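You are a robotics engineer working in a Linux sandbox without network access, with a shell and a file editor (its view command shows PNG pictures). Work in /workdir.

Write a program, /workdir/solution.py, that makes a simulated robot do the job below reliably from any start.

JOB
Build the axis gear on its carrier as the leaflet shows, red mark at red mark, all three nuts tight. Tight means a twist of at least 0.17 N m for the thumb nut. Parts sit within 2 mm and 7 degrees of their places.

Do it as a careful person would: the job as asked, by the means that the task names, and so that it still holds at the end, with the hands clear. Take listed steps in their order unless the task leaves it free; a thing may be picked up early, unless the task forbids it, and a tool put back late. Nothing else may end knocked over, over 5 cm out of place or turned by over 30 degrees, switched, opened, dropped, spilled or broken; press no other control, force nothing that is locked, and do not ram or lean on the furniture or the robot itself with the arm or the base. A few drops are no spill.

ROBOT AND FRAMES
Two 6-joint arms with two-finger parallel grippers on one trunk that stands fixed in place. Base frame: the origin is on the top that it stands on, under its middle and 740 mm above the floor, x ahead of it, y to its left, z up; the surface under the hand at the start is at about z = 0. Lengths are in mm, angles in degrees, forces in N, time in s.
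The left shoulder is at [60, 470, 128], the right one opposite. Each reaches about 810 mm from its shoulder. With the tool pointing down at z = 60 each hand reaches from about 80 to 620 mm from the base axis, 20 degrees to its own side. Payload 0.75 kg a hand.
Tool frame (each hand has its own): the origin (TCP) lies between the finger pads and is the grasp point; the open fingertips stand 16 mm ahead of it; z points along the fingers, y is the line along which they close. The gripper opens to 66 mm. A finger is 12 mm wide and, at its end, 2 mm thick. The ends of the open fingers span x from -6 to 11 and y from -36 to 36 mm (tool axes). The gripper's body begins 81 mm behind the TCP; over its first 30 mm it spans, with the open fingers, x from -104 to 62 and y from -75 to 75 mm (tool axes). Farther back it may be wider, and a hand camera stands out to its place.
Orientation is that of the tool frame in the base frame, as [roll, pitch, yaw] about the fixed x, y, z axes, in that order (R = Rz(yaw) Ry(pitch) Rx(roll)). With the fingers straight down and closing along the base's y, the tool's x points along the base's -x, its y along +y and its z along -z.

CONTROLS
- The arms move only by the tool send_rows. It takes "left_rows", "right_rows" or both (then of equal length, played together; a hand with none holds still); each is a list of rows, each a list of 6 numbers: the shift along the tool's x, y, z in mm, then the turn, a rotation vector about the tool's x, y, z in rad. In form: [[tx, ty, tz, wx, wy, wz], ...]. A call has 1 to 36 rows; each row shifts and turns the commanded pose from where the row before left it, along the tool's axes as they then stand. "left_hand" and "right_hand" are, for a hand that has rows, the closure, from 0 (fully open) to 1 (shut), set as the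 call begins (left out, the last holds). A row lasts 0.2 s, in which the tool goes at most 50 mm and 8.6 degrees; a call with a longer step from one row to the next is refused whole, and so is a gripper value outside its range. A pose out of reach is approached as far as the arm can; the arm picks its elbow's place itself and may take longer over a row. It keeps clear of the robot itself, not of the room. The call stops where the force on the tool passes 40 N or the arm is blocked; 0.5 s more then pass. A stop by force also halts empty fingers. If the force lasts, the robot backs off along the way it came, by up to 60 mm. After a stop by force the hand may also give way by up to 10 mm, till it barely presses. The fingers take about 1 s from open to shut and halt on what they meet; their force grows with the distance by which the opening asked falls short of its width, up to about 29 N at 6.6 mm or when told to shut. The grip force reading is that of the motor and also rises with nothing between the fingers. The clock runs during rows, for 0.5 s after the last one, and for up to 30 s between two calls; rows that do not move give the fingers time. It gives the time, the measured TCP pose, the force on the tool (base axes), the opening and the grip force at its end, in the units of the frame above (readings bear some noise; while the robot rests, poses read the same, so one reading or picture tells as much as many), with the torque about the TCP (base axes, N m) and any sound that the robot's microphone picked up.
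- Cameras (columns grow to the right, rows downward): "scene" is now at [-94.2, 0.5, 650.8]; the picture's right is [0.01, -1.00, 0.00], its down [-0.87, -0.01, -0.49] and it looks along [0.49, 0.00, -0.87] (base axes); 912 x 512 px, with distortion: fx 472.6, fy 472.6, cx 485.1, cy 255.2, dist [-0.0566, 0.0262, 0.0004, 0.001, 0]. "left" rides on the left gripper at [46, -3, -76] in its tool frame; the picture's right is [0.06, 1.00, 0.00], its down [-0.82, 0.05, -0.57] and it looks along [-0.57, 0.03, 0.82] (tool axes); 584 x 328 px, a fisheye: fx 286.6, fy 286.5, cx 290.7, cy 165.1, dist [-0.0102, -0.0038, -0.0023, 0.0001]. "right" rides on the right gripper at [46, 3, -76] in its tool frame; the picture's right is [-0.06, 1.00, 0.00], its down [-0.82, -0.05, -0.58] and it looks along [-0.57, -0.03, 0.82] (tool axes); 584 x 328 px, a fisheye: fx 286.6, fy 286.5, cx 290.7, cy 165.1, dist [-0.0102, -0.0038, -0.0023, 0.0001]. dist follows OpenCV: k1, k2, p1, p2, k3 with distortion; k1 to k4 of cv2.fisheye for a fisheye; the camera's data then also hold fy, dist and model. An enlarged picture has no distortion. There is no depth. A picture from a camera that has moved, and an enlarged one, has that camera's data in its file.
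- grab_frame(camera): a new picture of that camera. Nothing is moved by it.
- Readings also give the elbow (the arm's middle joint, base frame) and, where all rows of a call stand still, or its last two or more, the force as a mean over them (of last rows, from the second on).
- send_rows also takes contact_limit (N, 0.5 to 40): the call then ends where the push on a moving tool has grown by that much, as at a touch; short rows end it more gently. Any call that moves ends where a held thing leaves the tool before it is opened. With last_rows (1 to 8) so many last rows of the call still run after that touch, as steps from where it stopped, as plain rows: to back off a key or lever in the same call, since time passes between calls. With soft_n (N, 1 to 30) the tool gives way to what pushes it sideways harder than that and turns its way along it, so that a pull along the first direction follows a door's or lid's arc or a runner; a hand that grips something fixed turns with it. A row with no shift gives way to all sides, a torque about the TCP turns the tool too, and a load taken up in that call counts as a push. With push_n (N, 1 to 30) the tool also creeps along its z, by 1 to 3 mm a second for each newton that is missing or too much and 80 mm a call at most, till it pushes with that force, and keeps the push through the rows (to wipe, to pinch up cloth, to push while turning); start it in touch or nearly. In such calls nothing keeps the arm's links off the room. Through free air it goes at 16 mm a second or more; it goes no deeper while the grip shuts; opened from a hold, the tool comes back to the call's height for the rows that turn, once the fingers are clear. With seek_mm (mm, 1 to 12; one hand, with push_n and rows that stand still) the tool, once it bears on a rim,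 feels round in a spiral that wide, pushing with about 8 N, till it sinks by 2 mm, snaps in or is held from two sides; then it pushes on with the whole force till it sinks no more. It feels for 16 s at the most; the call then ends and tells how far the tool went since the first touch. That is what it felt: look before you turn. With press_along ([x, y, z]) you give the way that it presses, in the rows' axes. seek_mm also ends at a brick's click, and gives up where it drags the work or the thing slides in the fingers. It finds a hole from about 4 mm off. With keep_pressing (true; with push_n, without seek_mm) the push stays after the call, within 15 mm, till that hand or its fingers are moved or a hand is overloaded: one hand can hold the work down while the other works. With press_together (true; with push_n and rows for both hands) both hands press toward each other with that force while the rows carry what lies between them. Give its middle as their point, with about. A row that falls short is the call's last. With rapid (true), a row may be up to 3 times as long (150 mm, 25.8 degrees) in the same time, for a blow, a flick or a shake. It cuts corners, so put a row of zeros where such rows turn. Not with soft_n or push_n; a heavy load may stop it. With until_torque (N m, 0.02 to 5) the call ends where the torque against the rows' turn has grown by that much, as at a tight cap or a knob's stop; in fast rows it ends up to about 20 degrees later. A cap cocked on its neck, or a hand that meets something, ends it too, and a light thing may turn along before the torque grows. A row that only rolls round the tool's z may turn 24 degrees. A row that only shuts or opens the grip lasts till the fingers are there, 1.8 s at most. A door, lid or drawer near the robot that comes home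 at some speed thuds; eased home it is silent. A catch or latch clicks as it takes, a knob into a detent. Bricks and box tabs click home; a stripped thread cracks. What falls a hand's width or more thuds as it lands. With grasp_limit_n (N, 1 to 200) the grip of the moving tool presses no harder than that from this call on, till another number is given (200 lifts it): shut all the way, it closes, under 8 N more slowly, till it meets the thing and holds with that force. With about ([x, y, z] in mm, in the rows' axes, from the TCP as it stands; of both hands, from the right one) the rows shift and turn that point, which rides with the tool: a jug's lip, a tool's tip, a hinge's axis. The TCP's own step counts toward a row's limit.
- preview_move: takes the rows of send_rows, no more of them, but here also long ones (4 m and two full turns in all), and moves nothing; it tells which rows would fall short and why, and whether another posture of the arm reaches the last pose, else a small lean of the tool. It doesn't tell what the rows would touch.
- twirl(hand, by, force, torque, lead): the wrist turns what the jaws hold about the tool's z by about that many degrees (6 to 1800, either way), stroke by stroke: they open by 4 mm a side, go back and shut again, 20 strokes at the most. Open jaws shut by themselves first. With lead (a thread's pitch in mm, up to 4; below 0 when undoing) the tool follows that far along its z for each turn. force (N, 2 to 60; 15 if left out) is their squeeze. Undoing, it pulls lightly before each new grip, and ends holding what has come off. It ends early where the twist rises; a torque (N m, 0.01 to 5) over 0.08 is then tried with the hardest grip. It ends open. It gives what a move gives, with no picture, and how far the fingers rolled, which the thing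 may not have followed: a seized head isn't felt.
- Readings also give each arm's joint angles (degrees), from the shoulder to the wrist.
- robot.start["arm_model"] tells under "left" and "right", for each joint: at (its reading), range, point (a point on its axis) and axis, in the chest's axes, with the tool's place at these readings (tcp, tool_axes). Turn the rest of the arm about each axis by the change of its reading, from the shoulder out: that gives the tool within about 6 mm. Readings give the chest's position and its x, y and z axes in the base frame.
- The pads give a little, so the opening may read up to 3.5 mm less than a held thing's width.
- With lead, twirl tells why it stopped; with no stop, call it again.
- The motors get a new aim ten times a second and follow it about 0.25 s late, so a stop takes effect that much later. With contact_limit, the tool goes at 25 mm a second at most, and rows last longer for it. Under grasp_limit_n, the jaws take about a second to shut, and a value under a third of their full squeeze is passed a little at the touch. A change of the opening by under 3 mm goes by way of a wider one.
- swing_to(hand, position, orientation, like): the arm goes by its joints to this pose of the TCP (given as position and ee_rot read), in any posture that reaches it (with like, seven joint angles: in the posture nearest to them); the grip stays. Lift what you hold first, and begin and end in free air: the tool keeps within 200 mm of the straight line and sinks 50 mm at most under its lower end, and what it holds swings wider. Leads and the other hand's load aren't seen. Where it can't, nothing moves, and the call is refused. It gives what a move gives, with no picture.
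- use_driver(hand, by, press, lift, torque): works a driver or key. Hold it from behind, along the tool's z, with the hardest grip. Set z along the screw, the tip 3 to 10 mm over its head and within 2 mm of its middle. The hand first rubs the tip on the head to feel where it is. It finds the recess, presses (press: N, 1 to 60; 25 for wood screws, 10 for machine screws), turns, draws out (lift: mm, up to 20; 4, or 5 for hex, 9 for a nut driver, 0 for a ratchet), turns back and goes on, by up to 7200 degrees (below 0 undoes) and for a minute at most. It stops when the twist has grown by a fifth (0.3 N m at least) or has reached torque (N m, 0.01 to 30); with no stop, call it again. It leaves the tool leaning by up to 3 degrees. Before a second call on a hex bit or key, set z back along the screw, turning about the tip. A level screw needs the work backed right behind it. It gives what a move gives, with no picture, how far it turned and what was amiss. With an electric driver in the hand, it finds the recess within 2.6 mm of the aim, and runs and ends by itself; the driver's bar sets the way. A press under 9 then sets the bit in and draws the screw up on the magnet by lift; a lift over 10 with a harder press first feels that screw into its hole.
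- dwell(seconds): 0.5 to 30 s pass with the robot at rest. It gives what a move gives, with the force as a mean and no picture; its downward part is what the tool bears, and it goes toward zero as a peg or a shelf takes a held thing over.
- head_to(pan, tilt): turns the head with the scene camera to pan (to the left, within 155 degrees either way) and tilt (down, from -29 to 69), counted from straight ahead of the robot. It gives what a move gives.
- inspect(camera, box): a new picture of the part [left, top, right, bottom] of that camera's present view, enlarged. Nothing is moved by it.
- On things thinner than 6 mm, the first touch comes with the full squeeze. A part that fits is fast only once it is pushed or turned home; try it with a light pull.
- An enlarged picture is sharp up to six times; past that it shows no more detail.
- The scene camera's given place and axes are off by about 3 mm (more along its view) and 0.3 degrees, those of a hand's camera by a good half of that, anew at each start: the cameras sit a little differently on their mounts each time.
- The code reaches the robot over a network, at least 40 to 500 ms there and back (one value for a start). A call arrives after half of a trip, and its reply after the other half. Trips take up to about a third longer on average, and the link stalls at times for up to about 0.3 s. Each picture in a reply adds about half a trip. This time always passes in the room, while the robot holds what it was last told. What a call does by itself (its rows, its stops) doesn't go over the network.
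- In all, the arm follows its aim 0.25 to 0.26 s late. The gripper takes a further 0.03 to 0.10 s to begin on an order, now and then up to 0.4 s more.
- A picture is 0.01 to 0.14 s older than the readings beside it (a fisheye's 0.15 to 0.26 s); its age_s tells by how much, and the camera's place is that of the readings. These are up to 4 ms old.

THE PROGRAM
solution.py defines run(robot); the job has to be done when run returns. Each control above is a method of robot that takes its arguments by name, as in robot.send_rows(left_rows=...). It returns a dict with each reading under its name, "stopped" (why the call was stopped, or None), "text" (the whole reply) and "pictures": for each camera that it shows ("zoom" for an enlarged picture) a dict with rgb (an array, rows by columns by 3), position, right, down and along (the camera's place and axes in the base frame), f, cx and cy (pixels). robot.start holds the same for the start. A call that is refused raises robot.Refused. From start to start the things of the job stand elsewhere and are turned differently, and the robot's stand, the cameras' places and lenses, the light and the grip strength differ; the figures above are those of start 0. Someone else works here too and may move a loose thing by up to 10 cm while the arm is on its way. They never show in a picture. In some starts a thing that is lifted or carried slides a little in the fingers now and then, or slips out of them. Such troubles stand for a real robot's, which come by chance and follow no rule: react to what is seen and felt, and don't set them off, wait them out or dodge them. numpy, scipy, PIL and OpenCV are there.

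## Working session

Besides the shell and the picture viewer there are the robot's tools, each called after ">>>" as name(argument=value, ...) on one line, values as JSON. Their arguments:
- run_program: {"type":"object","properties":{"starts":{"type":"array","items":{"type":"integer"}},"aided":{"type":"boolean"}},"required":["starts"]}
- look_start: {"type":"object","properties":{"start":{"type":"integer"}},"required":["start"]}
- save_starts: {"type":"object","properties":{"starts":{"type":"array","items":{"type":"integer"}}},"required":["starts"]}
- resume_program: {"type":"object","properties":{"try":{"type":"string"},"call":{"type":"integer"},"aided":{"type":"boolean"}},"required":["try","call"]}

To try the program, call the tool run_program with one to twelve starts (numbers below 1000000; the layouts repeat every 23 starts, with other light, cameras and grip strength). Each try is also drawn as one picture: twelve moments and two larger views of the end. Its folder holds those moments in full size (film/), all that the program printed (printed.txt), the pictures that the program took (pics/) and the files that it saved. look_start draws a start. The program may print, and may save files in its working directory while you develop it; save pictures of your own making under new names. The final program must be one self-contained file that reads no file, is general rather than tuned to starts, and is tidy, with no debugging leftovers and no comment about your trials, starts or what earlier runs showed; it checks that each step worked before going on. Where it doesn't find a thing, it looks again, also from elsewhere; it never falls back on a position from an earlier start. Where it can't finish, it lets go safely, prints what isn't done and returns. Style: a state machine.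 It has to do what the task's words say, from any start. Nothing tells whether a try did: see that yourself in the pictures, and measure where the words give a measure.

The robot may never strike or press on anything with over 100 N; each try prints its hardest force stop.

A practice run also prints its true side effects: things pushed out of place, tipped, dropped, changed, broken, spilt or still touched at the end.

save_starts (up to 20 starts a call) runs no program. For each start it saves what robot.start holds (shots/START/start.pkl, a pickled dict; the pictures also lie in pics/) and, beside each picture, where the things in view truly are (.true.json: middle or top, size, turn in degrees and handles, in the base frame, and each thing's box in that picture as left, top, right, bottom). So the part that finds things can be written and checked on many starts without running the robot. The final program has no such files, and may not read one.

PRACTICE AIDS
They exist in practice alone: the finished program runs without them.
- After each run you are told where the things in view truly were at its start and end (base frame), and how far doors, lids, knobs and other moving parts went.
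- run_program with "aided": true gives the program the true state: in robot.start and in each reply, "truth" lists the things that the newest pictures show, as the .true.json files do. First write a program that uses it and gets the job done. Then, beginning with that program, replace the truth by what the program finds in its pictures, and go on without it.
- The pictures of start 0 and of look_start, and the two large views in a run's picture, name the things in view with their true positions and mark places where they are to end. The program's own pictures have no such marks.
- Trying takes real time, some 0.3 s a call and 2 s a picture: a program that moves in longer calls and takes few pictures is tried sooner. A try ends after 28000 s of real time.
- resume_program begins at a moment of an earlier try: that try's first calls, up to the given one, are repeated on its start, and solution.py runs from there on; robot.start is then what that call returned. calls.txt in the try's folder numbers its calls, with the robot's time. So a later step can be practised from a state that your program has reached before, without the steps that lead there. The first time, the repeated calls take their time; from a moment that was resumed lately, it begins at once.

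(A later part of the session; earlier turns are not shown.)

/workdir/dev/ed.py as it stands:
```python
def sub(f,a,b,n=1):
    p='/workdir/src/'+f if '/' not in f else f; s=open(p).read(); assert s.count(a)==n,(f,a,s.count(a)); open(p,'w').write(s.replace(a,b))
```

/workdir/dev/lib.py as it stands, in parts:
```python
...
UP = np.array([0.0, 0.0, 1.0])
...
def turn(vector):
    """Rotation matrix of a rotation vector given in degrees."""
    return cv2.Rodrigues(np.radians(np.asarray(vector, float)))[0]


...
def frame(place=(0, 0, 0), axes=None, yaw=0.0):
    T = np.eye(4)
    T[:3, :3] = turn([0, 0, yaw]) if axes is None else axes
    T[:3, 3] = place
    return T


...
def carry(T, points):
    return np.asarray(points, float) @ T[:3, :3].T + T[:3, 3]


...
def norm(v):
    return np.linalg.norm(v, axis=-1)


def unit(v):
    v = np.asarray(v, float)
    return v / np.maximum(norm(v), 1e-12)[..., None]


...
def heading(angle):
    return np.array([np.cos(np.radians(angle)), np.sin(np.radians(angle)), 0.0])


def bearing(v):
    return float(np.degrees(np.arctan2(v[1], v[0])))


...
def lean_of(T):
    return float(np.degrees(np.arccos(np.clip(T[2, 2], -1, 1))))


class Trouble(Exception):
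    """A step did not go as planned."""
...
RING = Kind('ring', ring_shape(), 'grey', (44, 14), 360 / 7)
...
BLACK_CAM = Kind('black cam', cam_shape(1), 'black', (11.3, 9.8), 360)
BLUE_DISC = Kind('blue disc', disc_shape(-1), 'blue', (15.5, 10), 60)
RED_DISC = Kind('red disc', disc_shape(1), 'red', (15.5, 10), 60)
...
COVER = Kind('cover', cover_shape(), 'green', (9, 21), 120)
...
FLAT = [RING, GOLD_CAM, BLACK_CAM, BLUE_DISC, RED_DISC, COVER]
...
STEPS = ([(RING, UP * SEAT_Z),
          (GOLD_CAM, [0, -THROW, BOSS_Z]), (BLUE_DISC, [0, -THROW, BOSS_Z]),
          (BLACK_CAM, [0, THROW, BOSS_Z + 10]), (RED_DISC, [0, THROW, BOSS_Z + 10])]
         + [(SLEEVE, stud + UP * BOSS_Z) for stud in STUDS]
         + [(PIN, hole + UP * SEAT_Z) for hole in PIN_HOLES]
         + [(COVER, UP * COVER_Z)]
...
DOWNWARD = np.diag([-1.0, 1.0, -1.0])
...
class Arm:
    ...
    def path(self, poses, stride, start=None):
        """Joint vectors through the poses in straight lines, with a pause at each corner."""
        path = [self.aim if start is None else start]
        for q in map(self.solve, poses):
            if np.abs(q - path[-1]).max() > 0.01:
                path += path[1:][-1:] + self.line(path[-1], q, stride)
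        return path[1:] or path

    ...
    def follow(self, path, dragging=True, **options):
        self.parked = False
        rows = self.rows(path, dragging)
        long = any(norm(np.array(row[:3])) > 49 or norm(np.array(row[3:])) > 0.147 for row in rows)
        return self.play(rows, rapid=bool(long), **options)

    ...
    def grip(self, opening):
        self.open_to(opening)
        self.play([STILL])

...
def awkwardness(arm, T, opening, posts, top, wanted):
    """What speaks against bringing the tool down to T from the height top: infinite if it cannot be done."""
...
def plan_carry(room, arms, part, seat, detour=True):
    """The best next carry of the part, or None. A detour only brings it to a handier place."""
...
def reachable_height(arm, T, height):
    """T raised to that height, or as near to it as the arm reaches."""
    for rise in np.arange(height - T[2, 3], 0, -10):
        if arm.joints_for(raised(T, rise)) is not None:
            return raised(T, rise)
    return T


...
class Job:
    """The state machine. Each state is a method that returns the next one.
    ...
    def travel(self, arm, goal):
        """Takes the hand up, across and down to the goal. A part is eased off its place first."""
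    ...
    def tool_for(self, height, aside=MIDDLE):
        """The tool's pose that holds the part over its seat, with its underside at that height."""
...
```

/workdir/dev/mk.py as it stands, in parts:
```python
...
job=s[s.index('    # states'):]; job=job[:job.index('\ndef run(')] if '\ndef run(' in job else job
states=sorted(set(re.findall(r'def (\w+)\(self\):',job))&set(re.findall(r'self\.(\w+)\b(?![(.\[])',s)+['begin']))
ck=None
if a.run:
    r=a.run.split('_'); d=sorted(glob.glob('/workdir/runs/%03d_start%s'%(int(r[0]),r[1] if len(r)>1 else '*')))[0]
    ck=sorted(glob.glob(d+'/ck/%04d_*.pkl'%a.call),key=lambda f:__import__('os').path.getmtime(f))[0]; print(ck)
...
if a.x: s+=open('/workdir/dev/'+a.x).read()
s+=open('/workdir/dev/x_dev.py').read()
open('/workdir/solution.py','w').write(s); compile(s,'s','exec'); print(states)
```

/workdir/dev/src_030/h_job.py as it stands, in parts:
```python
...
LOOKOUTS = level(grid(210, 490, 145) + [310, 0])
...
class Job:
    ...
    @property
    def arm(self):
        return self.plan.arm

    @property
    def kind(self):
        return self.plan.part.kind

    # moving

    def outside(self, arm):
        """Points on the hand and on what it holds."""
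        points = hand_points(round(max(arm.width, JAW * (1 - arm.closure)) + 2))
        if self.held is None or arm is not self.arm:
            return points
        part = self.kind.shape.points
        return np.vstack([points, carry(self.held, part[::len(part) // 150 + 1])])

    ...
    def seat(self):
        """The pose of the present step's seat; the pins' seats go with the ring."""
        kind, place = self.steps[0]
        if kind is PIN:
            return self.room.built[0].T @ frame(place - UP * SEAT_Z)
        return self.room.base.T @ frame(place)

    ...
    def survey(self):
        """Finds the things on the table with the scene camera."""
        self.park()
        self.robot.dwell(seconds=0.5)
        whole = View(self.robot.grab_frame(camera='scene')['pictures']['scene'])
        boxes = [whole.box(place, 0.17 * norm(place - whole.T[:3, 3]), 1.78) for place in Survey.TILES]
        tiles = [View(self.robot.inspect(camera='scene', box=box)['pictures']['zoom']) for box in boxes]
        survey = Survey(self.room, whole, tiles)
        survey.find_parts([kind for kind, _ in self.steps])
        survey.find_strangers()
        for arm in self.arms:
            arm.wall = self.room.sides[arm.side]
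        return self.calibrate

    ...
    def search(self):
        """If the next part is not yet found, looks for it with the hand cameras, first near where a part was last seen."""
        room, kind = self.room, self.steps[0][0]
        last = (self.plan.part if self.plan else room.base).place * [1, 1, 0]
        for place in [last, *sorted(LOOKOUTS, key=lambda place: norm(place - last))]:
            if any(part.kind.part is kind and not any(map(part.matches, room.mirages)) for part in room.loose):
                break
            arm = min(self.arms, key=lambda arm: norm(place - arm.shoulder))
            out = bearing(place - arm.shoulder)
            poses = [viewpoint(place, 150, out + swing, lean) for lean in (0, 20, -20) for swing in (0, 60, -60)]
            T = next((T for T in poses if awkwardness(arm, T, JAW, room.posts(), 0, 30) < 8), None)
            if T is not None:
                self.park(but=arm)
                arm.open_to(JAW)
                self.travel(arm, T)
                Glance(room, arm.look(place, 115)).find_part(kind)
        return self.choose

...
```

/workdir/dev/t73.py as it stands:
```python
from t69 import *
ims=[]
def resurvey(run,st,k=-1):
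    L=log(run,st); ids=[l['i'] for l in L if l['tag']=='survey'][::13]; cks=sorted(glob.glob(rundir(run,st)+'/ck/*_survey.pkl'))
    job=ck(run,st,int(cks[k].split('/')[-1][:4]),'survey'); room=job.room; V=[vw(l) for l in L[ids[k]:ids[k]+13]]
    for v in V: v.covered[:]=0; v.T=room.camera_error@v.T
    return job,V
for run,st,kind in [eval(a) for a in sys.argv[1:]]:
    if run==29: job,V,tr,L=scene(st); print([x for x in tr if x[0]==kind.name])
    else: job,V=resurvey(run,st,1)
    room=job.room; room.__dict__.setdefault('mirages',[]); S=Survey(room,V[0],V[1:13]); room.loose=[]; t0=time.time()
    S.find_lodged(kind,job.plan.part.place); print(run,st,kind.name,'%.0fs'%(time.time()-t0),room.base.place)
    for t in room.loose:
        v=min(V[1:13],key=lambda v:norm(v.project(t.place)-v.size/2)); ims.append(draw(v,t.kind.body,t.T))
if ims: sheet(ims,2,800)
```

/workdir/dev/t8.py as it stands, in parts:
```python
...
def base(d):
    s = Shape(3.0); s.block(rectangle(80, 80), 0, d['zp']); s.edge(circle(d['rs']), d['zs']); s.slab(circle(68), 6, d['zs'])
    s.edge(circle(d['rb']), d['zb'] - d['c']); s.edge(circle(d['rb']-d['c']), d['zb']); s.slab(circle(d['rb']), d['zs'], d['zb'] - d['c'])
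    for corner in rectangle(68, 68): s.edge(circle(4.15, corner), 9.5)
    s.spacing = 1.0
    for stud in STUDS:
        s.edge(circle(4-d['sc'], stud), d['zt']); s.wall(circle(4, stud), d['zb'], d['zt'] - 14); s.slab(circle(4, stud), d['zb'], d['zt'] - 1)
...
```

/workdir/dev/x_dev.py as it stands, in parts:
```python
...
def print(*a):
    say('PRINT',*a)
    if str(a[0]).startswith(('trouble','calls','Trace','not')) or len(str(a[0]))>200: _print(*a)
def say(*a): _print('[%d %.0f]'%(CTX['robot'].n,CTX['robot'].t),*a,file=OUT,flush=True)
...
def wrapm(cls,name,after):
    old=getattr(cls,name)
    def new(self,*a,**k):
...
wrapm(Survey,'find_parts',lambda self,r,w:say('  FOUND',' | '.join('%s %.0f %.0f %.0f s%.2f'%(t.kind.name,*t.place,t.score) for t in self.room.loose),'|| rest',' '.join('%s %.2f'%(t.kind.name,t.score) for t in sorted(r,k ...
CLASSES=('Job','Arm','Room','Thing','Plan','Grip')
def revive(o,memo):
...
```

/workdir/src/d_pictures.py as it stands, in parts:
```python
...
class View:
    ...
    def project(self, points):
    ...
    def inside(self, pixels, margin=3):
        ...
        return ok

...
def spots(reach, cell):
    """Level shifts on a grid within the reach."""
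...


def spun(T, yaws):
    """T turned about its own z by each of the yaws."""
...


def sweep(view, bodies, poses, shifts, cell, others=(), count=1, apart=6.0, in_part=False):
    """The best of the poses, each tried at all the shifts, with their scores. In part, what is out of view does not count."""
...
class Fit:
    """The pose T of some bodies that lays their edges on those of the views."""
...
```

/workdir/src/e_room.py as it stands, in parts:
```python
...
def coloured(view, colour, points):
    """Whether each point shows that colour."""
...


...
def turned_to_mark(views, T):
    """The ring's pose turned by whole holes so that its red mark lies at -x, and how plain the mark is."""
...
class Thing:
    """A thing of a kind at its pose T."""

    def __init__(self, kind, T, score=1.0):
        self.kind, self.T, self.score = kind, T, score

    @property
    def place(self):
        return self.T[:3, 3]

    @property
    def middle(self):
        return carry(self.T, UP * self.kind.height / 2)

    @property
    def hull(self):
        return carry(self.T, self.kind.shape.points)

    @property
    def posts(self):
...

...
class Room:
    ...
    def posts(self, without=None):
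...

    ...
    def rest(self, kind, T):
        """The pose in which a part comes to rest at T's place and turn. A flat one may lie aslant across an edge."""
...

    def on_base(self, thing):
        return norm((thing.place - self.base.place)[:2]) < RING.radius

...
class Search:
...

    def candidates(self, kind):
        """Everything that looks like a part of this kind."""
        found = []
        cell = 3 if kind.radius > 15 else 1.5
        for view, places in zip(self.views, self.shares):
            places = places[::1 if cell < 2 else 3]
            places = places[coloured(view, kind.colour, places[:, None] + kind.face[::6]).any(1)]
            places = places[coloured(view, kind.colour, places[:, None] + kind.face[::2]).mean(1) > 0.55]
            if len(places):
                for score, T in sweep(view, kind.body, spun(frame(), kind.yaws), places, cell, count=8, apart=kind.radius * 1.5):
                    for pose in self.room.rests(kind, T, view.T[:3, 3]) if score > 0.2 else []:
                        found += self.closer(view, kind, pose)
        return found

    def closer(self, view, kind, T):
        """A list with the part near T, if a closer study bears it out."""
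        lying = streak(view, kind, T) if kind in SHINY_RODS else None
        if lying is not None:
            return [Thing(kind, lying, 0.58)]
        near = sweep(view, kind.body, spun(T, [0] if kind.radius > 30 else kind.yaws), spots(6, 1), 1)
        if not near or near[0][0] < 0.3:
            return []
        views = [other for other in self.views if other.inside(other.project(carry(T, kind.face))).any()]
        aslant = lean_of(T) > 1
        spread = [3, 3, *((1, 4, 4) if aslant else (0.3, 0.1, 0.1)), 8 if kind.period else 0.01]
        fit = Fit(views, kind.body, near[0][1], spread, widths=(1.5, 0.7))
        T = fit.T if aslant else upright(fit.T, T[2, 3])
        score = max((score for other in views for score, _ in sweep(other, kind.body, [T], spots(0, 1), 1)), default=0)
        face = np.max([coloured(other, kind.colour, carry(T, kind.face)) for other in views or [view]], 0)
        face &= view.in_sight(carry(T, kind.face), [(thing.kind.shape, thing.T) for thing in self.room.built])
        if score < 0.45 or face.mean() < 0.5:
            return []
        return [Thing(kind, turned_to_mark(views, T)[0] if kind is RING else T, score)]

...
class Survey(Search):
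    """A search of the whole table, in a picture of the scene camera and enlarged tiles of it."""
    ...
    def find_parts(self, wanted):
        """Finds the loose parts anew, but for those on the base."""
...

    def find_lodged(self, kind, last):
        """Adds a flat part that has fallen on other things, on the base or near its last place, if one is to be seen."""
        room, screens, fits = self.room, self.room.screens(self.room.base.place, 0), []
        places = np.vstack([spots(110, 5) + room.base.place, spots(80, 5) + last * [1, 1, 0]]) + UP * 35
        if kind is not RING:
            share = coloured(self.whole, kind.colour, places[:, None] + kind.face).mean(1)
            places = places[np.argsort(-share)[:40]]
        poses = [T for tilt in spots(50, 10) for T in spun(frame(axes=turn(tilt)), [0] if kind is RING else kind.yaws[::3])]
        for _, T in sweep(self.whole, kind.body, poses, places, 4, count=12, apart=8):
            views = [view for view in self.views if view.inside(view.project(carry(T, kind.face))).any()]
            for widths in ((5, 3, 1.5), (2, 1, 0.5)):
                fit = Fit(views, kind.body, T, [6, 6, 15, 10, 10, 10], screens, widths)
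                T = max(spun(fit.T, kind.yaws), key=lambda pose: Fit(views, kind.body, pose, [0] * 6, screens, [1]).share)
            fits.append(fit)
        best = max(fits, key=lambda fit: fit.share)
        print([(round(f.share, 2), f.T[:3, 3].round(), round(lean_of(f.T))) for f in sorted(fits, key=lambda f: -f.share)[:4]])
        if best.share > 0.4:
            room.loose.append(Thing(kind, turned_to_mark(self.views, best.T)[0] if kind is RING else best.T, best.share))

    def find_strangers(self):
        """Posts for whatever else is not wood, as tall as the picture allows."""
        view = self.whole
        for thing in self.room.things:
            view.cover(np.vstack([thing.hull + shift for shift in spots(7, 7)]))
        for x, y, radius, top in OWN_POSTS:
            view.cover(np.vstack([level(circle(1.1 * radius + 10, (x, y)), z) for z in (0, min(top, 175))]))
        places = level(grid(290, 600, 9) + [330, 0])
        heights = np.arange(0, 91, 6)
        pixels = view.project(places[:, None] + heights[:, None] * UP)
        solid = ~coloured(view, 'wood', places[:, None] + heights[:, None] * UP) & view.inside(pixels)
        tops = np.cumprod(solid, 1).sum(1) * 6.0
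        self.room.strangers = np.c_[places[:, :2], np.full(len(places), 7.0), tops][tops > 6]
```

View /tmp/a.png

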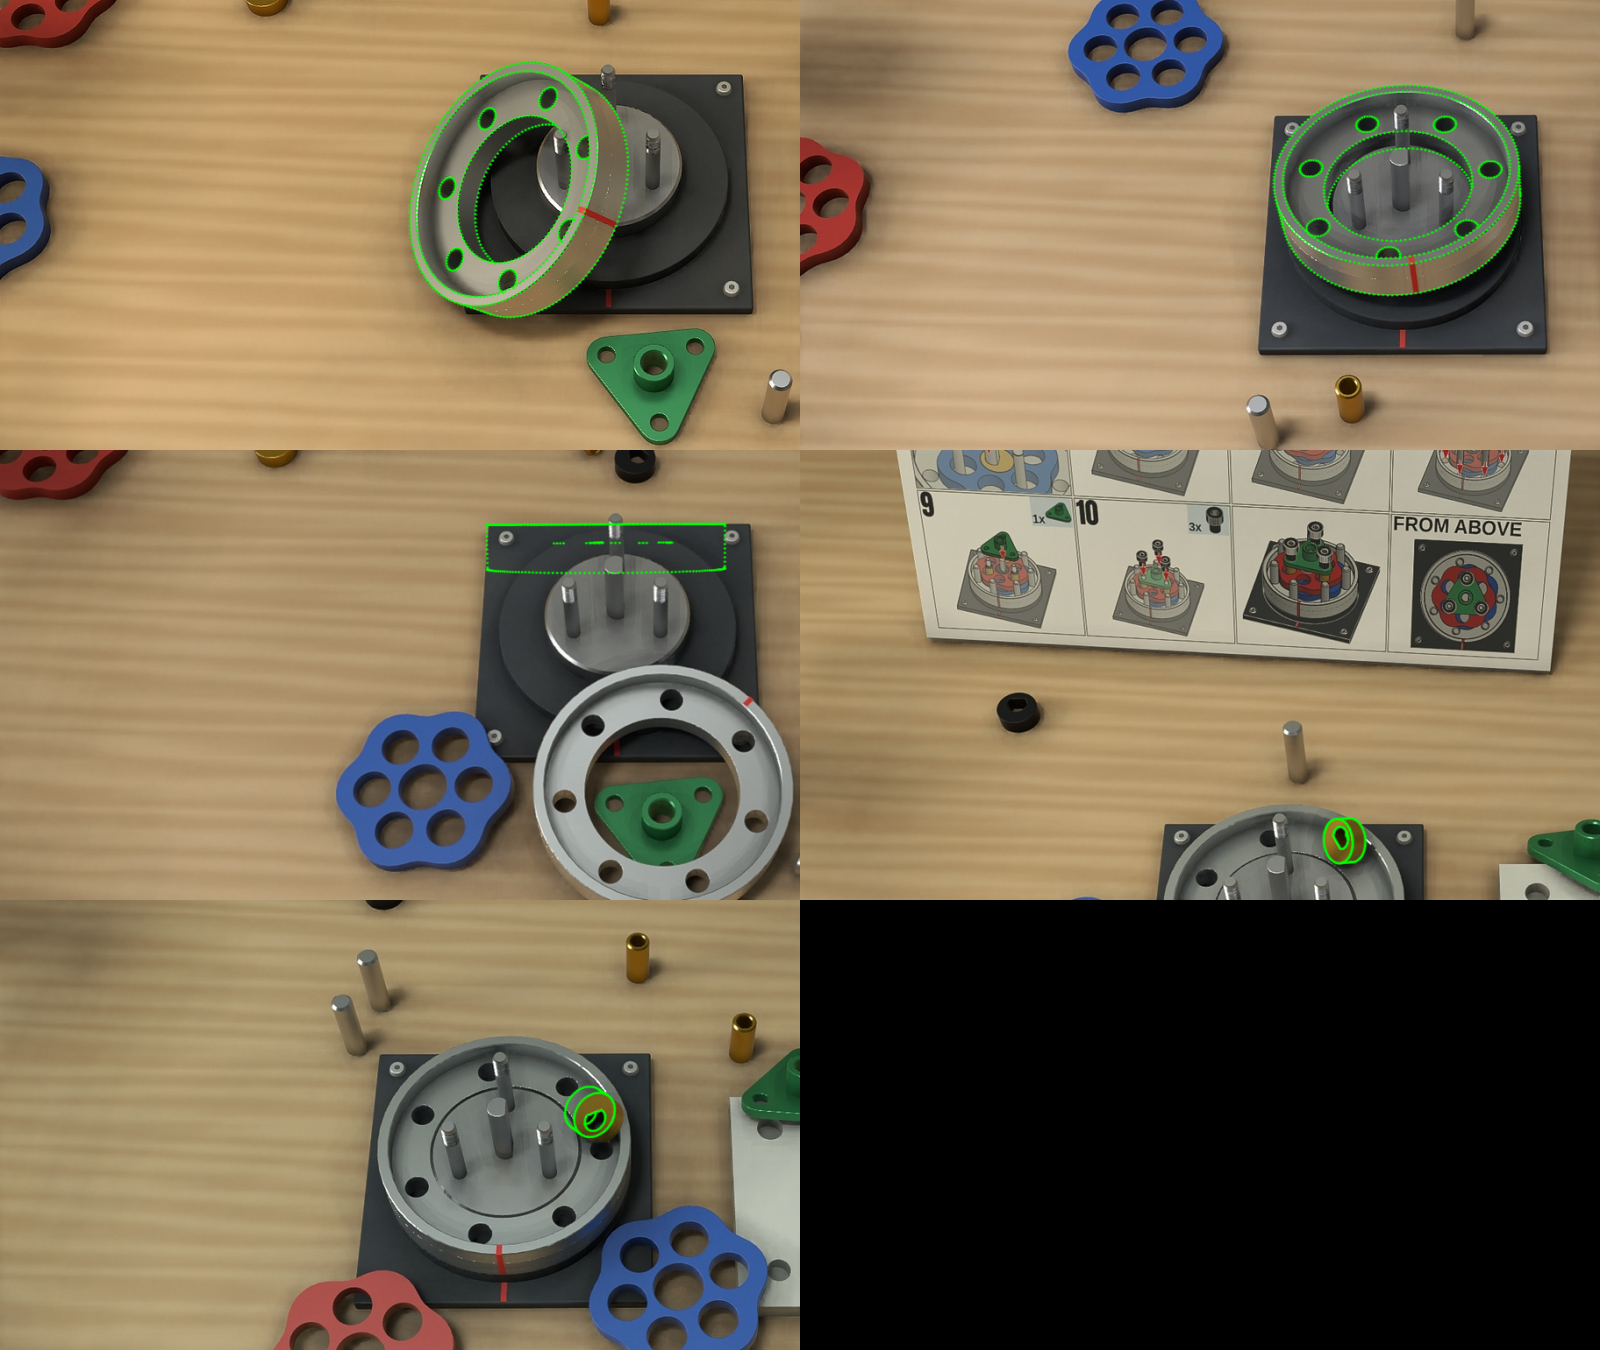

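```bash
cd /workdir/dev; python - <<'E'
from ed import sub
s=open('/workdir/src/e_room.py').read()
a=s.index('    def find_lodged('); b=s.index('    def find_strangers')
s=s[:a]+'''    def find_lodged(self, kind, last):
        """Adds a flat part that has fallen on other things, on the base or near its last place, if one is to be seen."""
        room, found = self.room, []
        screens, toward = room.screens(room.base.place, 0), unit(self.whole.T[:3, 3] - room.base.place)
        places = np.vstack([spots(110, 5) + room.base.place, spots(80, 5) + last]) + UP * 35
        if kind is not RING:
            places = places[np.argsort(-coloured(self.whole, kind.colour, places[:, None] + kind.face).mean(1))[:60]]
        slants = [frame(axes=turn(tilt)) for tilt in spots(50, 10) if turn(tilt)[:, 2] @ toward > 0.4]
        poses = [T for slant in slants for T in spun(slant, [0] if kind is RING else kind.yaws[::2])]
        for _, T in sweep(self.whole, kind.body, poses, places, 4, count=12, apart=8):
            views = self.showing(kind, T)
            for widths in ((5, 3, 1.5), (2, 1, 0.5)):
                T = max(spun(T, kind.yaws), key=lambda pose: Fit(views, kind.body, pose, [0] * 6, screens, widths[-1:]).share)
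                fit = Fit(views, kind.body, T, [6, 6, 15, 10, 10, 10], screens, widths)
                T = fit.T
            if fit.share > 0.42 and T[:3, 2] @ toward > 0.3:
                found.append(Thing(kind, turned_to_mark(views, T)[0] if kind is RING else T, fit.share))
        room.loose += sorted(found, key=lambda thing: thing.score)[-1:]

'''+s[b:]
open('/workdir/src/e_room.py','w').write(s)
sub('e_room.py','''        views = [other for other in self.views if other.inside(other.project(carry(T, kind.face))).any()]
        aslant = lean_of(T) > 1
''','''        views, aslant = self.showing(kind, T), lean_of(T) > 1
''')
sub('e_room.py','''    def candidates(self, kind):''','''    def showing(self, kind, T):
        """The views that show a part at T."""
        return [view for view in self.views if view.inside(view.project(carry(T, kind.face))).any()]

    def candidates(self, kind):''')
sub('e_room.py','''    def on_base(self, thing):''','''    def has_loose(self, kind):
        return any(part.kind.part is kind and not any(map(part.matches, self.mirages)) for part in self.loose)

    def on_base(self, thing):''')
sub('h_job.py','''        survey = Survey(self.room, whole, tiles)
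        survey.find_parts([kind for kind, _ in self.steps])
''','''        survey, wanted = Survey(self.room, whole, tiles), [kind for kind, _ in self.steps]
        survey.find_parts(wanted)
        if wanted[0] in FLAT and not self.room.has_loose(wanted[0]):
            survey.find_lodged(wanted[0], self.last_place)
''')
sub('h_job.py','''        room, kind = self.room, self.steps[0][0]
        last = (self.plan.part if self.plan else room.base).place * [1, 1, 0]
        for place in [last, *sorted(LOOKOUTS, key=lambda place: norm(place - last))]:
            if any(part.kind.part is kind and not any(map(part.matches, room.mirages)) for part in room.loose):
''','''        room, kind, last = self.room, self.steps[0][0], self.last_place
        for place in [last, *sorted(LOOKOUTS, key=lambda place: norm(place - last))]:
            if room.has_loose(kind):
''')
sub('h_job.py','''    # moving
''','''    @property
    def last_place(self):
        return (self.plan.part if self.plan else self.room.base).place * [1, 1, 0]

    # moving
''')
sub('/workdir/dev/x_dev.py','''CLASSES=(''','''wrapm(Survey,'find_lodged',lambda self,r,k,p:say('  LODGED',' | '.join('%s %s lean %.0f s%.2f'%(t.kind.name,t.place,lean_of(t.T),t.score) for t in self.room.loose if t.kind is k)))
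CLASSES=(''')
E
python - <<'E'
s=open('t73.py').read()
s=s.replace("job.plan.part.place)","job.plan.part.place*[1,1,0] if run!=29 else [x for x in tr if x[0]==kind.name][0][1]*[1,1,0]+[20,20,0])").replace("room.loose=[]; t0","old=[t for t in room.loose if t.kind is not kind]; room.loose=[]; t0")
s=s.replace("    for t in room.loose:\n","""    for t in list(room.loose):
        print('   ',t.place,lean_of(t.T),t.score); room.loose=old+[t]; S.find_strangers(); job.steps=[s for s in STEPS if s[0] is kind]
        p=plan_carry(room,job.arms,t,job.seat()); print('    plan',p and (p.arm.side,p.grip.width,p.grip.lean,round(p.cost),p.rest and p.rest.place,lean_of((t.T@p.taking@p.grip.T)@frame(axes=DOWNWARD))))
""")
open('t73.py','w').write(s)
E
python t73.py 30,187,RING 21,135,RING 29,3,RING 29,1,GOLD_CAM 29,2,GOLD_CAM 29,1,RED_DISC 29,2,COVER 29,1,BLUE_DISC 29,1,COVER
```

```text
30 187 ring 22s [307.07  19.93   0.  ]
    [276.3   62.13  45.07] 38.57204690078243 0.679169400604828
    plan ('left', 26.1, -10, 13, array([120.  , 194.12,   0.  ]), 29.136204974026008)
21 135 ring 25s [305.96  21.03   0.  ]
    [306.93  22.44  31.98] 10.10176312550095 0.6091590309681698
    plan ('right', 26.1, 10, 13, None, 11.365566036320535)
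[('ring', array([199.03,  -9.78,  25.  ]), 8)]
29 3 ring 27s [308.72  15.29   0.  ]
    [200.44  -9.14  13.4 ] 7.3379579454436685 0.6928870232157552
    plan ('left', 26.1, 0, 9, None, 7.337957945443767)
[('gold cam', array([351.42,  38.52,  43.  ]), 59)]
29 1 gold cam 9s [310.94  72.56   0.  ]
    [357.17  35.75  35.39] 58.17613378850576 0.7811288587328057
    plan ('left', 25.6, -30, 72, array([120.  , 116.47,   0.  ]), 28.711168381808193)
[('gold cam', array([265.36,  25.57,  43.  ]), 32)]
29 2 gold cam 4s [251.52  75.71   0.  ]
    [258.56  24.29  54.83] 32.75121384563461 0.5150362887486833
    plan ('right', 25.6, 20, 13, None, 15.730239683829128)
[('red disc', array([239.42, -28.48,  17.  ]), 5)]
29 1 red disc 10s [310.94  72.56   0.  ]
    [238.81 -28.43  11.99] 4.448478599158656 0.766087163444081
    plan ('left', 31, 10, 7, None, 7.021075436304445)
[('cover', array([299.36, -84.43,  24.  ]), 20)]
29 2 cover 10s [251.52  75.71   0.  ]
    [295.95 -90.87  17.51] 20.449651432393292 0.6481770159086582
    plan ('right', 22, 10, 4, None, 12.23594414398183)
[('blue disc', array([284.42, 186.52,  10.  ]), 6)]
29 1 blue disc 8s [310.94  72.56   0.  ]
    [285.38 187.     2.31] 5.796500584717031 0.8625918123187065
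    plan ('left', 31, 0, 6, None, 5.796500584717157)
[('cover', array([ 370.42, -113.48,   19.  ]), 23)]
29 1 cover 14s [310.94  72.56   0.  ]
```

```bash
cd /workdir/dev; python - <<'E'
from ed import sub
sub('e_room.py','.mean(1))[:60]]','.mean(1))[:100]]')
E
cat > x_exp10.py <<'E'
import os
START=int(os.getcwd().split('start')[-1]); RNG=np.random.default_rng(START)
def PATCH0(job):
    job.steps=STEPS[:5]+[STEPS[15]]+STEPS[5:15]+STEPS[16:]
    ob=Job.bring; todo=[RING,RING,COVER]+([BLUE_DISC,RED_DISC] if START%2 else [RED_DISC])+[BLACK_CAM]*(START%4==0)
    if START%2: todo.remove(RING)
    def bring(self):
        arm,room,kind,part=self.arm,self.room,self.kind,self.plan.part
        if kind not in todo: return ob(self)
        todo.remove(kind)
        for n in range(40):
            P=room.base.place+heading(bearing(arm.shoulder-room.base.place)+RNG.uniform(-80,80))*RNG.uniform(15,80)
            G=frame(P-room.base.place)@self.tool_for(92); G=frame(G[:3,3],turn(UP*RNG.uniform(-25,25))@G[:3,:3])
            if awkwardness(arm,G,40,room.posts(part),0,8)<12: break
        else: say('no drop place'); return ob(self)
        self.travel(arm,G); arm.grip(self.plan.grip.opening); self.held=None
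        arm.follow(arm.path([reachable_height(arm,G,G[2,3]+30)],10.0)); say('dropped',kind.name,P,'from base',P-room.base.place)
        raise Trouble('injected drop '+kind.name)
    bring.__name__='bring'; Job.bring=bring
E
python mk.py --x x_exp10.py --stop "(name=='release' and job.kind is COVER) or (name=='survey' and job.troubles>=5)"; rm -rf src_030; cp -r ../src src_031
```

```text
['approach', 'begin', 'bring', 'calibrate', 'check', 'choose', 'finish', 'grasp', 'insert', 'let_go', 'recover', 'release', 'screw', 'search', 'set_down', 'survey', 'tighten']
```

>>> run_program(starts=[182,183,184,185,186,187,188,189])

```text
start 182: the program ran to its end; ended at 528 s after 317 calls; force stops 1, the hardest at 40 N; side effects: gear cover is still touched; picture: runs/031_start182/film.png
truly, at the start (base frame, mm): pin ring middle [181.0, 221.0, 13.0], turned 12.0 degrees; gold cam middle [327.0, 357.0, 5.0], turned 129.0 degrees; blue disc middle [201.0, 441.0, 5.0], turned 105.0 degrees; black cam middle [387.0, 231.0, 5.0], turned -114.0 degrees; red disc middle [434.0, 382.0, 5.0], turned -70.0 degrees; ring pin middle [442.0, 35.0, 24.0], turned 173.0 degrees; ring pin middle [485.0, -246.0, 24.0], turned -166.0 degrees; ring pin middle [430.0, -150.0, 24.0], turned -178.0 degrees; ring pin middle [387.0, -84.0, 24.0], turned 148.0 degrees; ring pin middle [381.0, -121.0, 24.0], turned -18.0 degrees; ring pin middle [467.0, -87.0, 24.0], turned 171.0 degrees; ring pin middle [378.0, -357.0, 24.0], turned -34.0 degrees; roller sleeve middle [550.0, -214.0, 17.0], turned 49.0 degrees; roller sleeve middle [411.0, -235.0, 17.0], turned -142.0 degrees; roller sleeve middle [421.0, -83.0, 17.0], turned -4.0 degrees; carrier cover middle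 [159.0, 56.0, 11.0], turned -85.0 degrees
truly, at the end (base frame, mm): pin ring middle [305.0, 20.0, 31.0], turned -90.0 degrees; gold cam middle [305.0, 17.0, 37.0], turned -90.0 degrees; blue disc middle [305.0, 17.0, 37.0], turned -90.0 degrees; black cam middle [305.0, 23.0, 47.0], turned -91.0 degrees; red disc middle [305.0, 23.0, 47.0], turned -151.0 degrees; ring pin middle [442.0, 35.0, 24.0], turned 173.0 degrees; ring pin middle [485.0, -246.0, 24.0], turned -166.0 degrees; ring pin middle [430.0, -150.0, 24.0], turned -178.0 degrees; ring pin middle [387.0, -84.0, 24.0], turned 148.0 degrees; ring pin middle [381.0, -121.0, 24.0], turned -18.0 degrees; ring pin middle [467.0, -87.0, 24.0], turned 171.0 degrees; ring pin middle [378.0, -357.0, 24.0], turned -34.0 degrees; roller sleeve middle [550.0, -214.0, 17.0], turned 49.0 degrees; roller sleeve middle [411.0, -235.0, 17.0], turned -142.0 degrees; roller sleeve middle [421.0, -83.0, 17.0], turned -4.0 degrees; carrier cover middle [312.0, 21.0, 82.0], turned -90.0 degrees
trouble: injected drop ring
trouble: injected drop ring
trouble: the ring is not where it was
trouble: the left arm fell short: stopped in row 8 (left hand): the held thing left the tool; the commanded pose is now the measured one
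trouble: the left arm fell short: stopped in row 7 (left hand): the force on the tool passed its limit at 40 N (the readings are from after the stop); the commanded pose is now the measured one
trouble: the left arm fell short: stopped in row 5 (left hand): the held thing left the tool; the commanded pose is now the measured one
trouble: injected drop red disc
trouble: injected drop cover
calls 317 real 1019 s left 14

start 183: the program ran to its end; ended at 620 s after 298 calls; force stops 0; side effects: gear cover is still touched; picture: runs/031_start183/film.png
truly, at the start (base frame, mm): pin ring middle [256.0, 139.0, 13.0], turned -93.0 degrees; gold cam middle [147.0, 6.0, 5.0], turned -84.0 degrees; blue disc middle [95.0, 302.0, 5.0], turned -45.0 degrees; black cam middle [596.0, 197.0, 5.0], turned 152.0 degrees; red disc middle [370.0, 335.0, 5.0], turned 136.0 degrees; ring pin middle [222.0, -117.0, 24.0], turned -67.0 degrees; ring pin middle [183.0, -85.0, 24.0], turned -34.0 degrees; ring pin middle [527.0, -374.0, 24.0], turned 115.0 degrees; ring pin middle [101.0, -259.0, 24.0], turned -46.0 degrees; ring pin middle [423.0, 43.0, 24.0], turned 178.0 degrees; ring pin middle [124.0, -43.0, 24.0], turned -103.0 degrees; ring pin middle [434.0, -380.0, 24.0], turned 70.0 degrees; roller sleeve middle [136.0, -285.0, 17.0], turned -113.0 degrees; roller sleeve middle [450.0, -105.0, 17.0], turned -176.0 degrees; roller sleeve middle [176.0, -33.0, 17.0], turned 170.0 degrees; carrier cover middle [411.0, 121.0, 11.0], turned 172.0 degrees
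truly, at the end (base frame, mm): pin ring middle [305.0, -31.0, 31.0], turned -89.0 degrees; gold cam middle [305.0, -33.0, 37.0], turned -90.0 degrees; blue disc middle [305.0, -33.0, 37.0], turned -30.0 degrees; black cam middle [305.0, -27.0, 47.0], turned -89.0 degrees; red disc middle [305.0, -27.0, 47.0], turned 28.0 degrees; ring pin middle [222.0, -117.0, 24.0], turned -67.0 degrees; ring pin middle [183.0, -85.0, 24.0], turned -34.0 degrees; ring pin middle [527.0, -374.0, 24.0], turned 115.0 degrees; ring pin middle [101.0, -259.0, 24.0], turned -46.0 degrees; ring pin middle [424.0, 43.0, 24.0], turned 176.0 degrees; ring pin middle [124.0, -43.0, 24.0], turned -103.0 degrees; ring pin middle [434.0, -380.0, 24.0], turned 70.0 degrees; roller sleeve middle [136.0, -285.0, 17.0], turned -113.0 degrees; roller sleeve middle [450.0, -105.0, 17.0], turned -176.0 degrees; roller sleeve middle [74.0, 18.0, 7.0], turned 166.0 degrees; carrier cover middle [301.0, -24.0, 75.0], turned 30.0 degrees
trouble: injected drop ring
trouble: the left arm fell short: out of reach
trouble: injected drop blue disc
trouble: injected drop red disc
trouble: injected drop cover
calls 298 real 1027 s left 14

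start 184: the program ran to its end; ended at 548 s after 380 calls; force stops 0; side effects: none; picture: runs/031_start184/film.png
truly, at the start (base frame, mm): pin ring middle [350.0, 157.0, 13.0], turned -92.0 degrees; gold cam middle [409.0, -5.0, 5.0], turned -87.0 degrees; blue disc middle [122.0, 256.0, 5.0], turned -166.0 degrees; black cam middle [471.0, 213.0, 5.0], turned 81.0 degrees; red disc middle [452.0, 343.0, 5.0], turned 131.0 degrees; ring pin middle [191.0, -48.0, 24.0], turned -143.0 degrees; ring pin middle [92.0, -285.0, 24.0], turned -79.0 degrees; ring pin middle [416.0, -45.0, 24.0], turned 2.0 degrees; ring pin middle [412.0, -426.0, 24.0], turned 140.0 degrees; ring pin middle [436.0, 48.0, 24.0], turned -29.0 degrees; ring pin middle [243.0, 87.0, 24.0], turned -102.0 degrees; ring pin middle [184.0, -89.0, 24.0], turned -43.0 degrees; roller sleeve middle [378.0, -181.0, 17.0], turned -111.0 degrees; roller sleeve middle [114.0, 67.0, 17.0], turned -53.0 degrees; roller sleeve middle [159.0, -362.0, 17.0], turned 165.0 degrees; carrier cover middle [451.0, -180.0, 11.0], turned -66.0 degrees
truly, at the end (base frame, mm): pin ring middle [305.0, -30.0, 31.0], turned -90.0 degrees; gold cam middle [305.0, -33.0, 37.0], turned -90.0 degrees; blue disc middle [305.0, -32.0, 37.0], turned -150.0 degrees; black cam middle [298.0, 17.0, 44.0], turned -97.0 degrees; red disc middle [452.0, 343.0, 5.0], turned 131.0 degrees; ring pin middle [170.0, -67.0, 6.0], turned -30.0 degrees; ring pin middle [92.0, -285.0, 24.0], turned -79.0 degrees; ring pin middle [437.0, -80.0, 6.0], turned 30.0 degrees; ring pin middle [412.0, -426.0, 24.0], turned 140.0 degrees; ring pin middle [467.0, 49.0, 6.0], turned -89.0 degrees; ring pin middle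 [243.0, 87.0, 24.0], turned -102.0 degrees; ring pin middle [185.0, -118.0, 6.0], turned 1.0 degrees; roller sleeve middle [378.0, -181.0, 17.0], turned -111.0 degrees; roller sleeve middle [-19.0, 582.0, 7.0], turned -86.0 degrees; roller sleeve middle [159.0, -362.0, 17.0], turned 165.0 degrees; carrier cover middle [451.0, -180.0, 11.0], turned -66.0 degrees
trouble: injected drop ring
trouble: injected drop ring
trouble: injected drop black cam
trouble: no black cam can be taken
trouble: no black cam can be taken
calls 380 real 912 s left 16

start 185: the program ran to its end; ended at 614 s after 287 calls; force stops 0; side effects: gear cover is still touched; picture: runs/031_start185/film.png
truly, at the start (base frame, mm): pin ring middle [193.0, 273.0, 13.0], turned 95.0 degrees; gold cam middle [140.0, 120.0, 5.0], turned 96.0 degrees; blue disc middle [282.0, 463.0, 5.0], turned 27.0 degrees; black cam middle [464.0, 166.0, 5.0], turned 16.0 degrees; red disc middle [474.0, 395.0, 5.0], turned 81.0 degrees; ring pin middle [204.0, 17.0, 24.0], turned 24.0 degrees; ring pin middle [415.0, -257.0, 24.0], turned -58.0 degrees; ring pin middle [181.0, 73.0, 24.0], turned 60.0 degrees; ring pin middle [196.0, -337.0, 24.0], turned -132.0 degrees; ring pin middle [456.0, -202.0, 24.0], turned -95.0 degrees; ring pin middle [427.0, 70.0, 24.0], turned 114.0 degrees; ring pin middle [172.0, -262.0, 24.0], turned -95.0 degrees; roller sleeve middle [352.0, -300.0, 17.0], turned -7.0 degrees; roller sleeve middle [104.0, -153.0, 17.0], turned 44.0 degrees; roller sleeve middle [123.0, 35.0, 17.0], turned 97.0 degrees; carrier cover middle [284.0, -385.0, 11.0], turned -161.0 degrees
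truly, at the end (base frame, mm): pin ring middle [305.0, 70.0, 31.0], turned -90.0 degrees; gold cam middle [305.0, 67.0, 37.0], turned -87.0 degrees; blue disc middle [306.0, 67.0, 37.0], turned 90.0 degrees; black cam middle [305.0, 73.0, 47.0], turned -92.0 degrees; red disc middle [306.0, 73.0, 47.0], turned 30.0 degrees; ring pin middle [204.0, 17.0, 24.0], turned 24.0 degrees; ring pin middle [415.0, -257.0, 24.0], turned -58.0 degrees; ring pin middle [181.0, 73.0, 24.0], turned 60.0 degrees; ring pin middle [196.0, -337.0, 24.0], turned -132.0 degrees; ring pin middle [456.0, -202.0, 24.0], turned -95.0 degrees; ring pin middle [427.0, 70.0, 24.0], turned 114.0 degrees; ring pin middle [172.0, -262.0, 24.0], turned -95.0 degrees; roller sleeve middle [352.0, -300.0, 17.0], turned -7.0 degrees; roller sleeve middle [104.0, -153.0, 17.0], turned 44.0 degrees; roller sleeve middle [123.0, 35.0, 17.0], turned 97.0 degrees; carrier cover middle [301.0, 64.0, 76.0], turned 150.0 degrees
trouble: injected drop ring
trouble: the ring sits badly
trouble: injected drop blue disc
trouble: the red disc is not where it was
trouble: injected drop red disc
trouble: injected drop cover
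calls 287 real 1040 s left 14

start 186: the program ran to its end; ended at 436 s after 247 calls; force stops 0; side effects: gear cover is still touched; picture: runs/031_start186/film.png
truly, at the start (base frame, mm): pin ring middle [87.0, 228.0, 13.0], turned 170.0 degrees; gold cam middle [110.0, 51.0, 5.0], turned 14.0 degrees; blue disc middle [305.0, 315.0, 5.0], turned -2.0 degrees; black cam middle [433.0, 73.0, 5.0], turned 160.0 degrees; red disc middle [493.0, 378.0, 5.0], turned 168.0 degrees; ring pin middle [375.0, 154.0, 24.0], turned 82.0 degrees; ring pin middle [100.0, -166.0, 24.0], turned 174.0 degrees; ring pin middle [192.0, -314.0, 24.0], turned -56.0 degrees; ring pin middle [343.0, 165.0, 24.0], turned -100.0 degrees; ring pin middle [327.0, -178.0, 24.0], turned -2.0 degrees; ring pin middle [329.0, -230.0, 24.0], turned 108.0 degrees; ring pin middle [70.0, 3.0, 24.0], turned -176.0 degrees; roller sleeve middle [397.0, -3.0, 17.0], turned 141.0 degrees; roller sleeve middle [339.0, -64.0, 17.0], turned 71.0 degrees; roller sleeve middle [365.0, -256.0, 17.0], turned 157.0 degrees; carrier cover middle [409.0, -103.0, 11.0], turned 12.0 degrees
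truly, at the end (base frame, mm): pin ring middle [255.0, 70.0, 31.0], turned -90.0 degrees; gold cam middle [255.0, 67.0, 37.0], turned -92.0 degrees; blue disc middle [255.0, 67.0, 37.0], turned -89.0 degrees; black cam middle [255.0, 73.0, 47.0], turned -93.0 degrees; red disc middle [255.0, 74.0, 47.0], turned 90.0 degrees; ring pin middle [375.0, 154.0, 24.0], turned 82.0 degrees; ring pin middle [100.0, -166.0, 24.0], turned 174.0 degrees; ring pin middle [192.0, -314.0, 24.0], turned -56.0 degrees; ring pin middle [343.0, 165.0, 24.0], turned -100.0 degrees; ring pin middle [327.0, -178.0, 24.0], turned -2.0 degrees; ring pin middle [329.0, -230.0, 24.0], turned 108.0 degrees; ring pin middle [70.0, 3.0, 24.0], turned -176.0 degrees; roller sleeve middle [397.0, -3.0, 17.0], turned 141.0 degrees; roller sleeve middle [337.0, -88.0, 7.0], turned -9.0 degrees; roller sleeve middle [365.0, -256.0, 17.0], turned 157.0 degrees; carrier cover middle [252.0, 76.0, 75.0], turned 30.0 degrees
trouble: injected drop ring
trouble: injected drop ring
trouble: injected drop red disc
trouble: injected drop cover
calls 247 real 835 s left 14

start 187: the program ran to its end; ended at 503 s after 303 calls; force stops 1, the hardest at 40 N; side effects: none; picture: runs/031_start187/film.png
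truly, at the start (base frame, mm): pin ring middle [137.0, 146.0, 13.0], turned 69.0 degrees; gold cam middle [448.0, 239.0, 5.0], turned 162.0 degrees; blue disc middle [283.0, 388.0, 5.0], turned -77.0 degrees; black cam middle [598.0, 228.0, 5.0], turned 78.0 degrees; red disc middle [455.0, 382.0, 5.0], turned 150.0 degrees; ring pin middle [461.0, 176.0, 24.0], turned 20.0 degrees; ring pin middle [442.0, -235.0, 24.0], turned 46.0 degrees; ring pin middle [469.0, -105.0, 24.0], turned 55.0 degrees; ring pin middle [76.0, -96.0, 24.0], turned -36.0 degrees; ring pin middle [383.0, -204.0, 24.0], turned -46.0 degrees; ring pin middle [395.0, -108.0, 24.0], turned 159.0 degrees; ring pin middle [166.0, -68.0, 24.0], turned -72.0 degrees; roller sleeve middle [434.0, 28.0, 17.0], turned -9.0 degrees; roller sleeve middle [496.0, -303.0, 17.0], turned -47.0 degrees; roller sleeve middle [392.0, -263.0, 17.0], turned 128.0 degrees; carrier cover middle [180.0, -5.0, 11.0], turned 96.0 degrees
truly, at the end (base frame, mm): pin ring middle [305.0, 19.0, 31.0], turned -90.0 degrees; gold cam middle [305.0, 17.0, 37.0], turned -92.0 degrees; blue disc middle [305.0, 17.0, 37.0], turned -31.0 degrees; black cam middle [305.0, 23.0, 47.0], turned -90.0 degrees; red disc middle [290.0, 48.0, 60.0], turned 36.0 degrees; ring pin middle [461.0, 176.0, 24.0], turned 20.0 degrees; ring pin middle [442.0, -235.0, 24.0], turned 46.0 degrees; ring pin middle [469.0, -105.0, 24.0], turned 55.0 degrees; ring pin middle [76.0, -96.0, 24.0], turned -36.0 degrees; ring pin middle [383.0, -204.0, 24.0], turned -46.0 degrees; ring pin middle [395.0, -108.0, 24.0], turned 159.0 degrees; ring pin middle [166.0, -68.0, 24.0], turned -72.0 degrees; roller sleeve middle [434.0, 28.0, 17.0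], turned -9.0 degrees; roller sleeve middle [496.0, -303.0, 17.0], turned -47.0 degrees; roller sleeve middle [392.0, -263.0, 17.0], turned 128.0 degrees; carrier cover middle [180.0, -5.0, 11.0], turned 96.0 degrees
trouble: injected drop ring
trouble: injected drop blue disc
trouble: the left arm fell short: stopped in row 10 (left hand): the held thing left the tool; the commanded pose is now the measured one
trouble: injected drop red disc
trouble: the grip missed the red disc
trouble: the red disc is not where it was
trouble: the grip missed the red disc
trouble: the left arm fell short: stopped in row 6 (left hand): the force on the tool passed its limit at 40 N (the readings are from after the stop); the commanded pose is now the measured one
calls 303 real 971 s left 15

start 188: the program ran to its end; ended at 556 s after 382 calls; force stops 0; side effects: none; picture: runs/031_start188/film.png
truly, at the start (base frame, mm): pin ring middle [89.0, 275.0, 13.0], turned 96.0 degrees; gold cam middle [97.0, -50.0, 5.0], turned 161.0 degrees; blue disc middle [229.0, 420.0, 5.0], turned -5.0 degrees; black cam middle [278.0, 212.0, 5.0], turned -122.0 degrees; red disc middle [377.0, 435.0, 5.0], turned 138.0 degrees; ring pin middle [214.0, 268.0, 24.0], turned -36.0 degrees; ring pin middle [376.0, -282.0, 24.0], turned -123.0 degrees; ring pin middle [442.0, 25.0, 24.0], turned -90.0 degrees; ring pin middle [196.0, 191.0, 24.0], turned 145.0 degrees; ring pin middle [102.0, -206.0, 24.0], turned 118.0 degrees; ring pin middle [86.0, 67.0, 24.0], turned 42.0 degrees; ring pin middle [328.0, -91.0, 24.0], turned -28.0 degrees; roller sleeve middle [383.0, 133.0, 17.0], turned 78.0 degrees; roller sleeve middle [88.0, 130.0, 17.0], turned 125.0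 degrees; roller sleeve middle [306.0, -323.0, 17.0], turned 116.0 degrees; carrier cover middle [411.0, -186.0, 11.0], turned -56.0 degrees
truly, at the end (base frame, mm): pin ring middle [255.0, 70.0, 31.0], turned -90.0 degrees; gold cam middle [255.0, 67.0, 37.0], turned -83.0 degrees; blue disc middle [256.0, 67.0, 37.0], turned -91.0 degrees; black cam middle [206.0, 81.0, 43.0], turned -97.0 degrees; red disc middle [377.0, 435.0, 5.0], turned 138.0 degrees; ring pin middle [214.0, 268.0, 24.0], turned -36.0 degrees; ring pin middle [376.0, -282.0, 24.0], turned -123.0 degrees; ring pin middle [442.0, 25.0, 24.0], turned -90.0 degrees; ring pin middle [192.0, 219.0, 6.0], turned -174.0 degrees; ring pin middle [102.0, -206.0, 24.0], turned 118.0 degrees; ring pin middle [86.0, 67.0, 24.0], turned 42.0 degrees; ring pin middle [328.0, -91.0, 24.0], turned -28.0 degrees; roller sleeve middle [407.0, 136.0, 7.0], turned 121.0 degrees; roller sleeve middle [88.0, 130.0, 17.0], turned 125.0 degrees; roller sleeve middle [306.0, -323.0, 17.0], turned 116.0 degrees; carrier cover middle [411.0, -186.0, 11.0], turned -56.0 degrees
trouble: injected drop ring
trouble: injected drop ring
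trouble: injected drop black cam
trouble: no black cam can be taken
trouble: no black cam can be taken
calls 382 real 994 s left 16

start 189: the program ran to its end; ended at 465 s after 279 calls; force stops 0; side effects: none; picture: runs/031_start189/film.png
truly, at the start (base frame, mm): pin ring middle [205.0, 231.0, 13.0], turned 103.0 degrees; gold cam middle [189.0, 103.0, 5.0], turned -79.0 degrees; blue disc middle [355.0, 193.0, 5.0], turned -86.0 degrees; black cam middle [103.0, 349.0, 5.0], turned -21.0 degrees; red disc middle [458.0, 350.0, 5.0], turned 10.0 degrees; ring pin middle [454.0, 44.0, 24.0], turned 148.0 degrees; ring pin middle [397.0, -214.0, 24.0], turned -36.0 degrees; ring pin middle [435.0, -73.0, 24.0], turned 147.0 degrees; ring pin middle [445.0, -354.0, 24.0], turned -37.0 degrees; ring pin middle [147.0, -148.0, 24.0], turned 174.0 degrees; ring pin middle [122.0, 36.0, 24.0], turned 48.0 degrees; ring pin middle [144.0, -219.0, 24.0], turned -111.0 degrees; roller sleeve middle [399.0, -354.0, 17.0], turned 61.0 degrees; roller sleeve middle [441.0, -179.0, 17.0], turned -93.0 degrees; roller sleeve middle [153.0, -33.0, 17.0], turned 31.0 degrees; carrier cover middle [552.0, -284.0, 11.0], turned -97.0 degrees
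truly, at the end (base frame, mm): pin ring middle [305.0, 20.0, 31.0], turned -91.0 degrees; gold cam middle [305.0, 17.0, 37.0], turned -94.0 degrees; blue disc middle [475.0, 416.0, 12.0], turned -36.0 degrees; black cam middle [103.0, 349.0, 5.0], turned -21.0 degrees; red disc middle [460.0, 351.0, 5.0], turned 10.0 degrees; ring pin middle [454.0, 44.0, 24.0], turned 148.0 degrees; ring pin middle [397.0, -214.0, 24.0], turned -36.0 degrees; ring pin middle [435.0, -73.0, 24.0], turned 147.0 degrees; ring pin middle [445.0, -354.0, 24.0], turned -37.0 degrees; ring pin middle [147.0, -148.0, 24.0], turned 174.0 degrees; ring pin middle [122.0, 36.0, 24.0], turned 48.0 degrees; ring pin middle [144.0, -219.0, 24.0], turned -111.0 degrees; roller sleeve middle [399.0, -354.0, 17.0], turned 61.0 degrees; roller sleeve middle [441.0, -179.0, 17.0], turned -93.0 degrees; roller sleeve middle [153.0, -33.0, 17.0], turned 31.0 degrees; carrier cover middle [552.0, -284.0, 11.0], turned -97.0 degrees
trouble: injected drop ring
trouble: injected drop blue disc
trouble: the grip missed the blue disc
trouble: the blue disc is not where it was
trouble: no blue disc can be taken
calls 279 real 933 s left 17
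```

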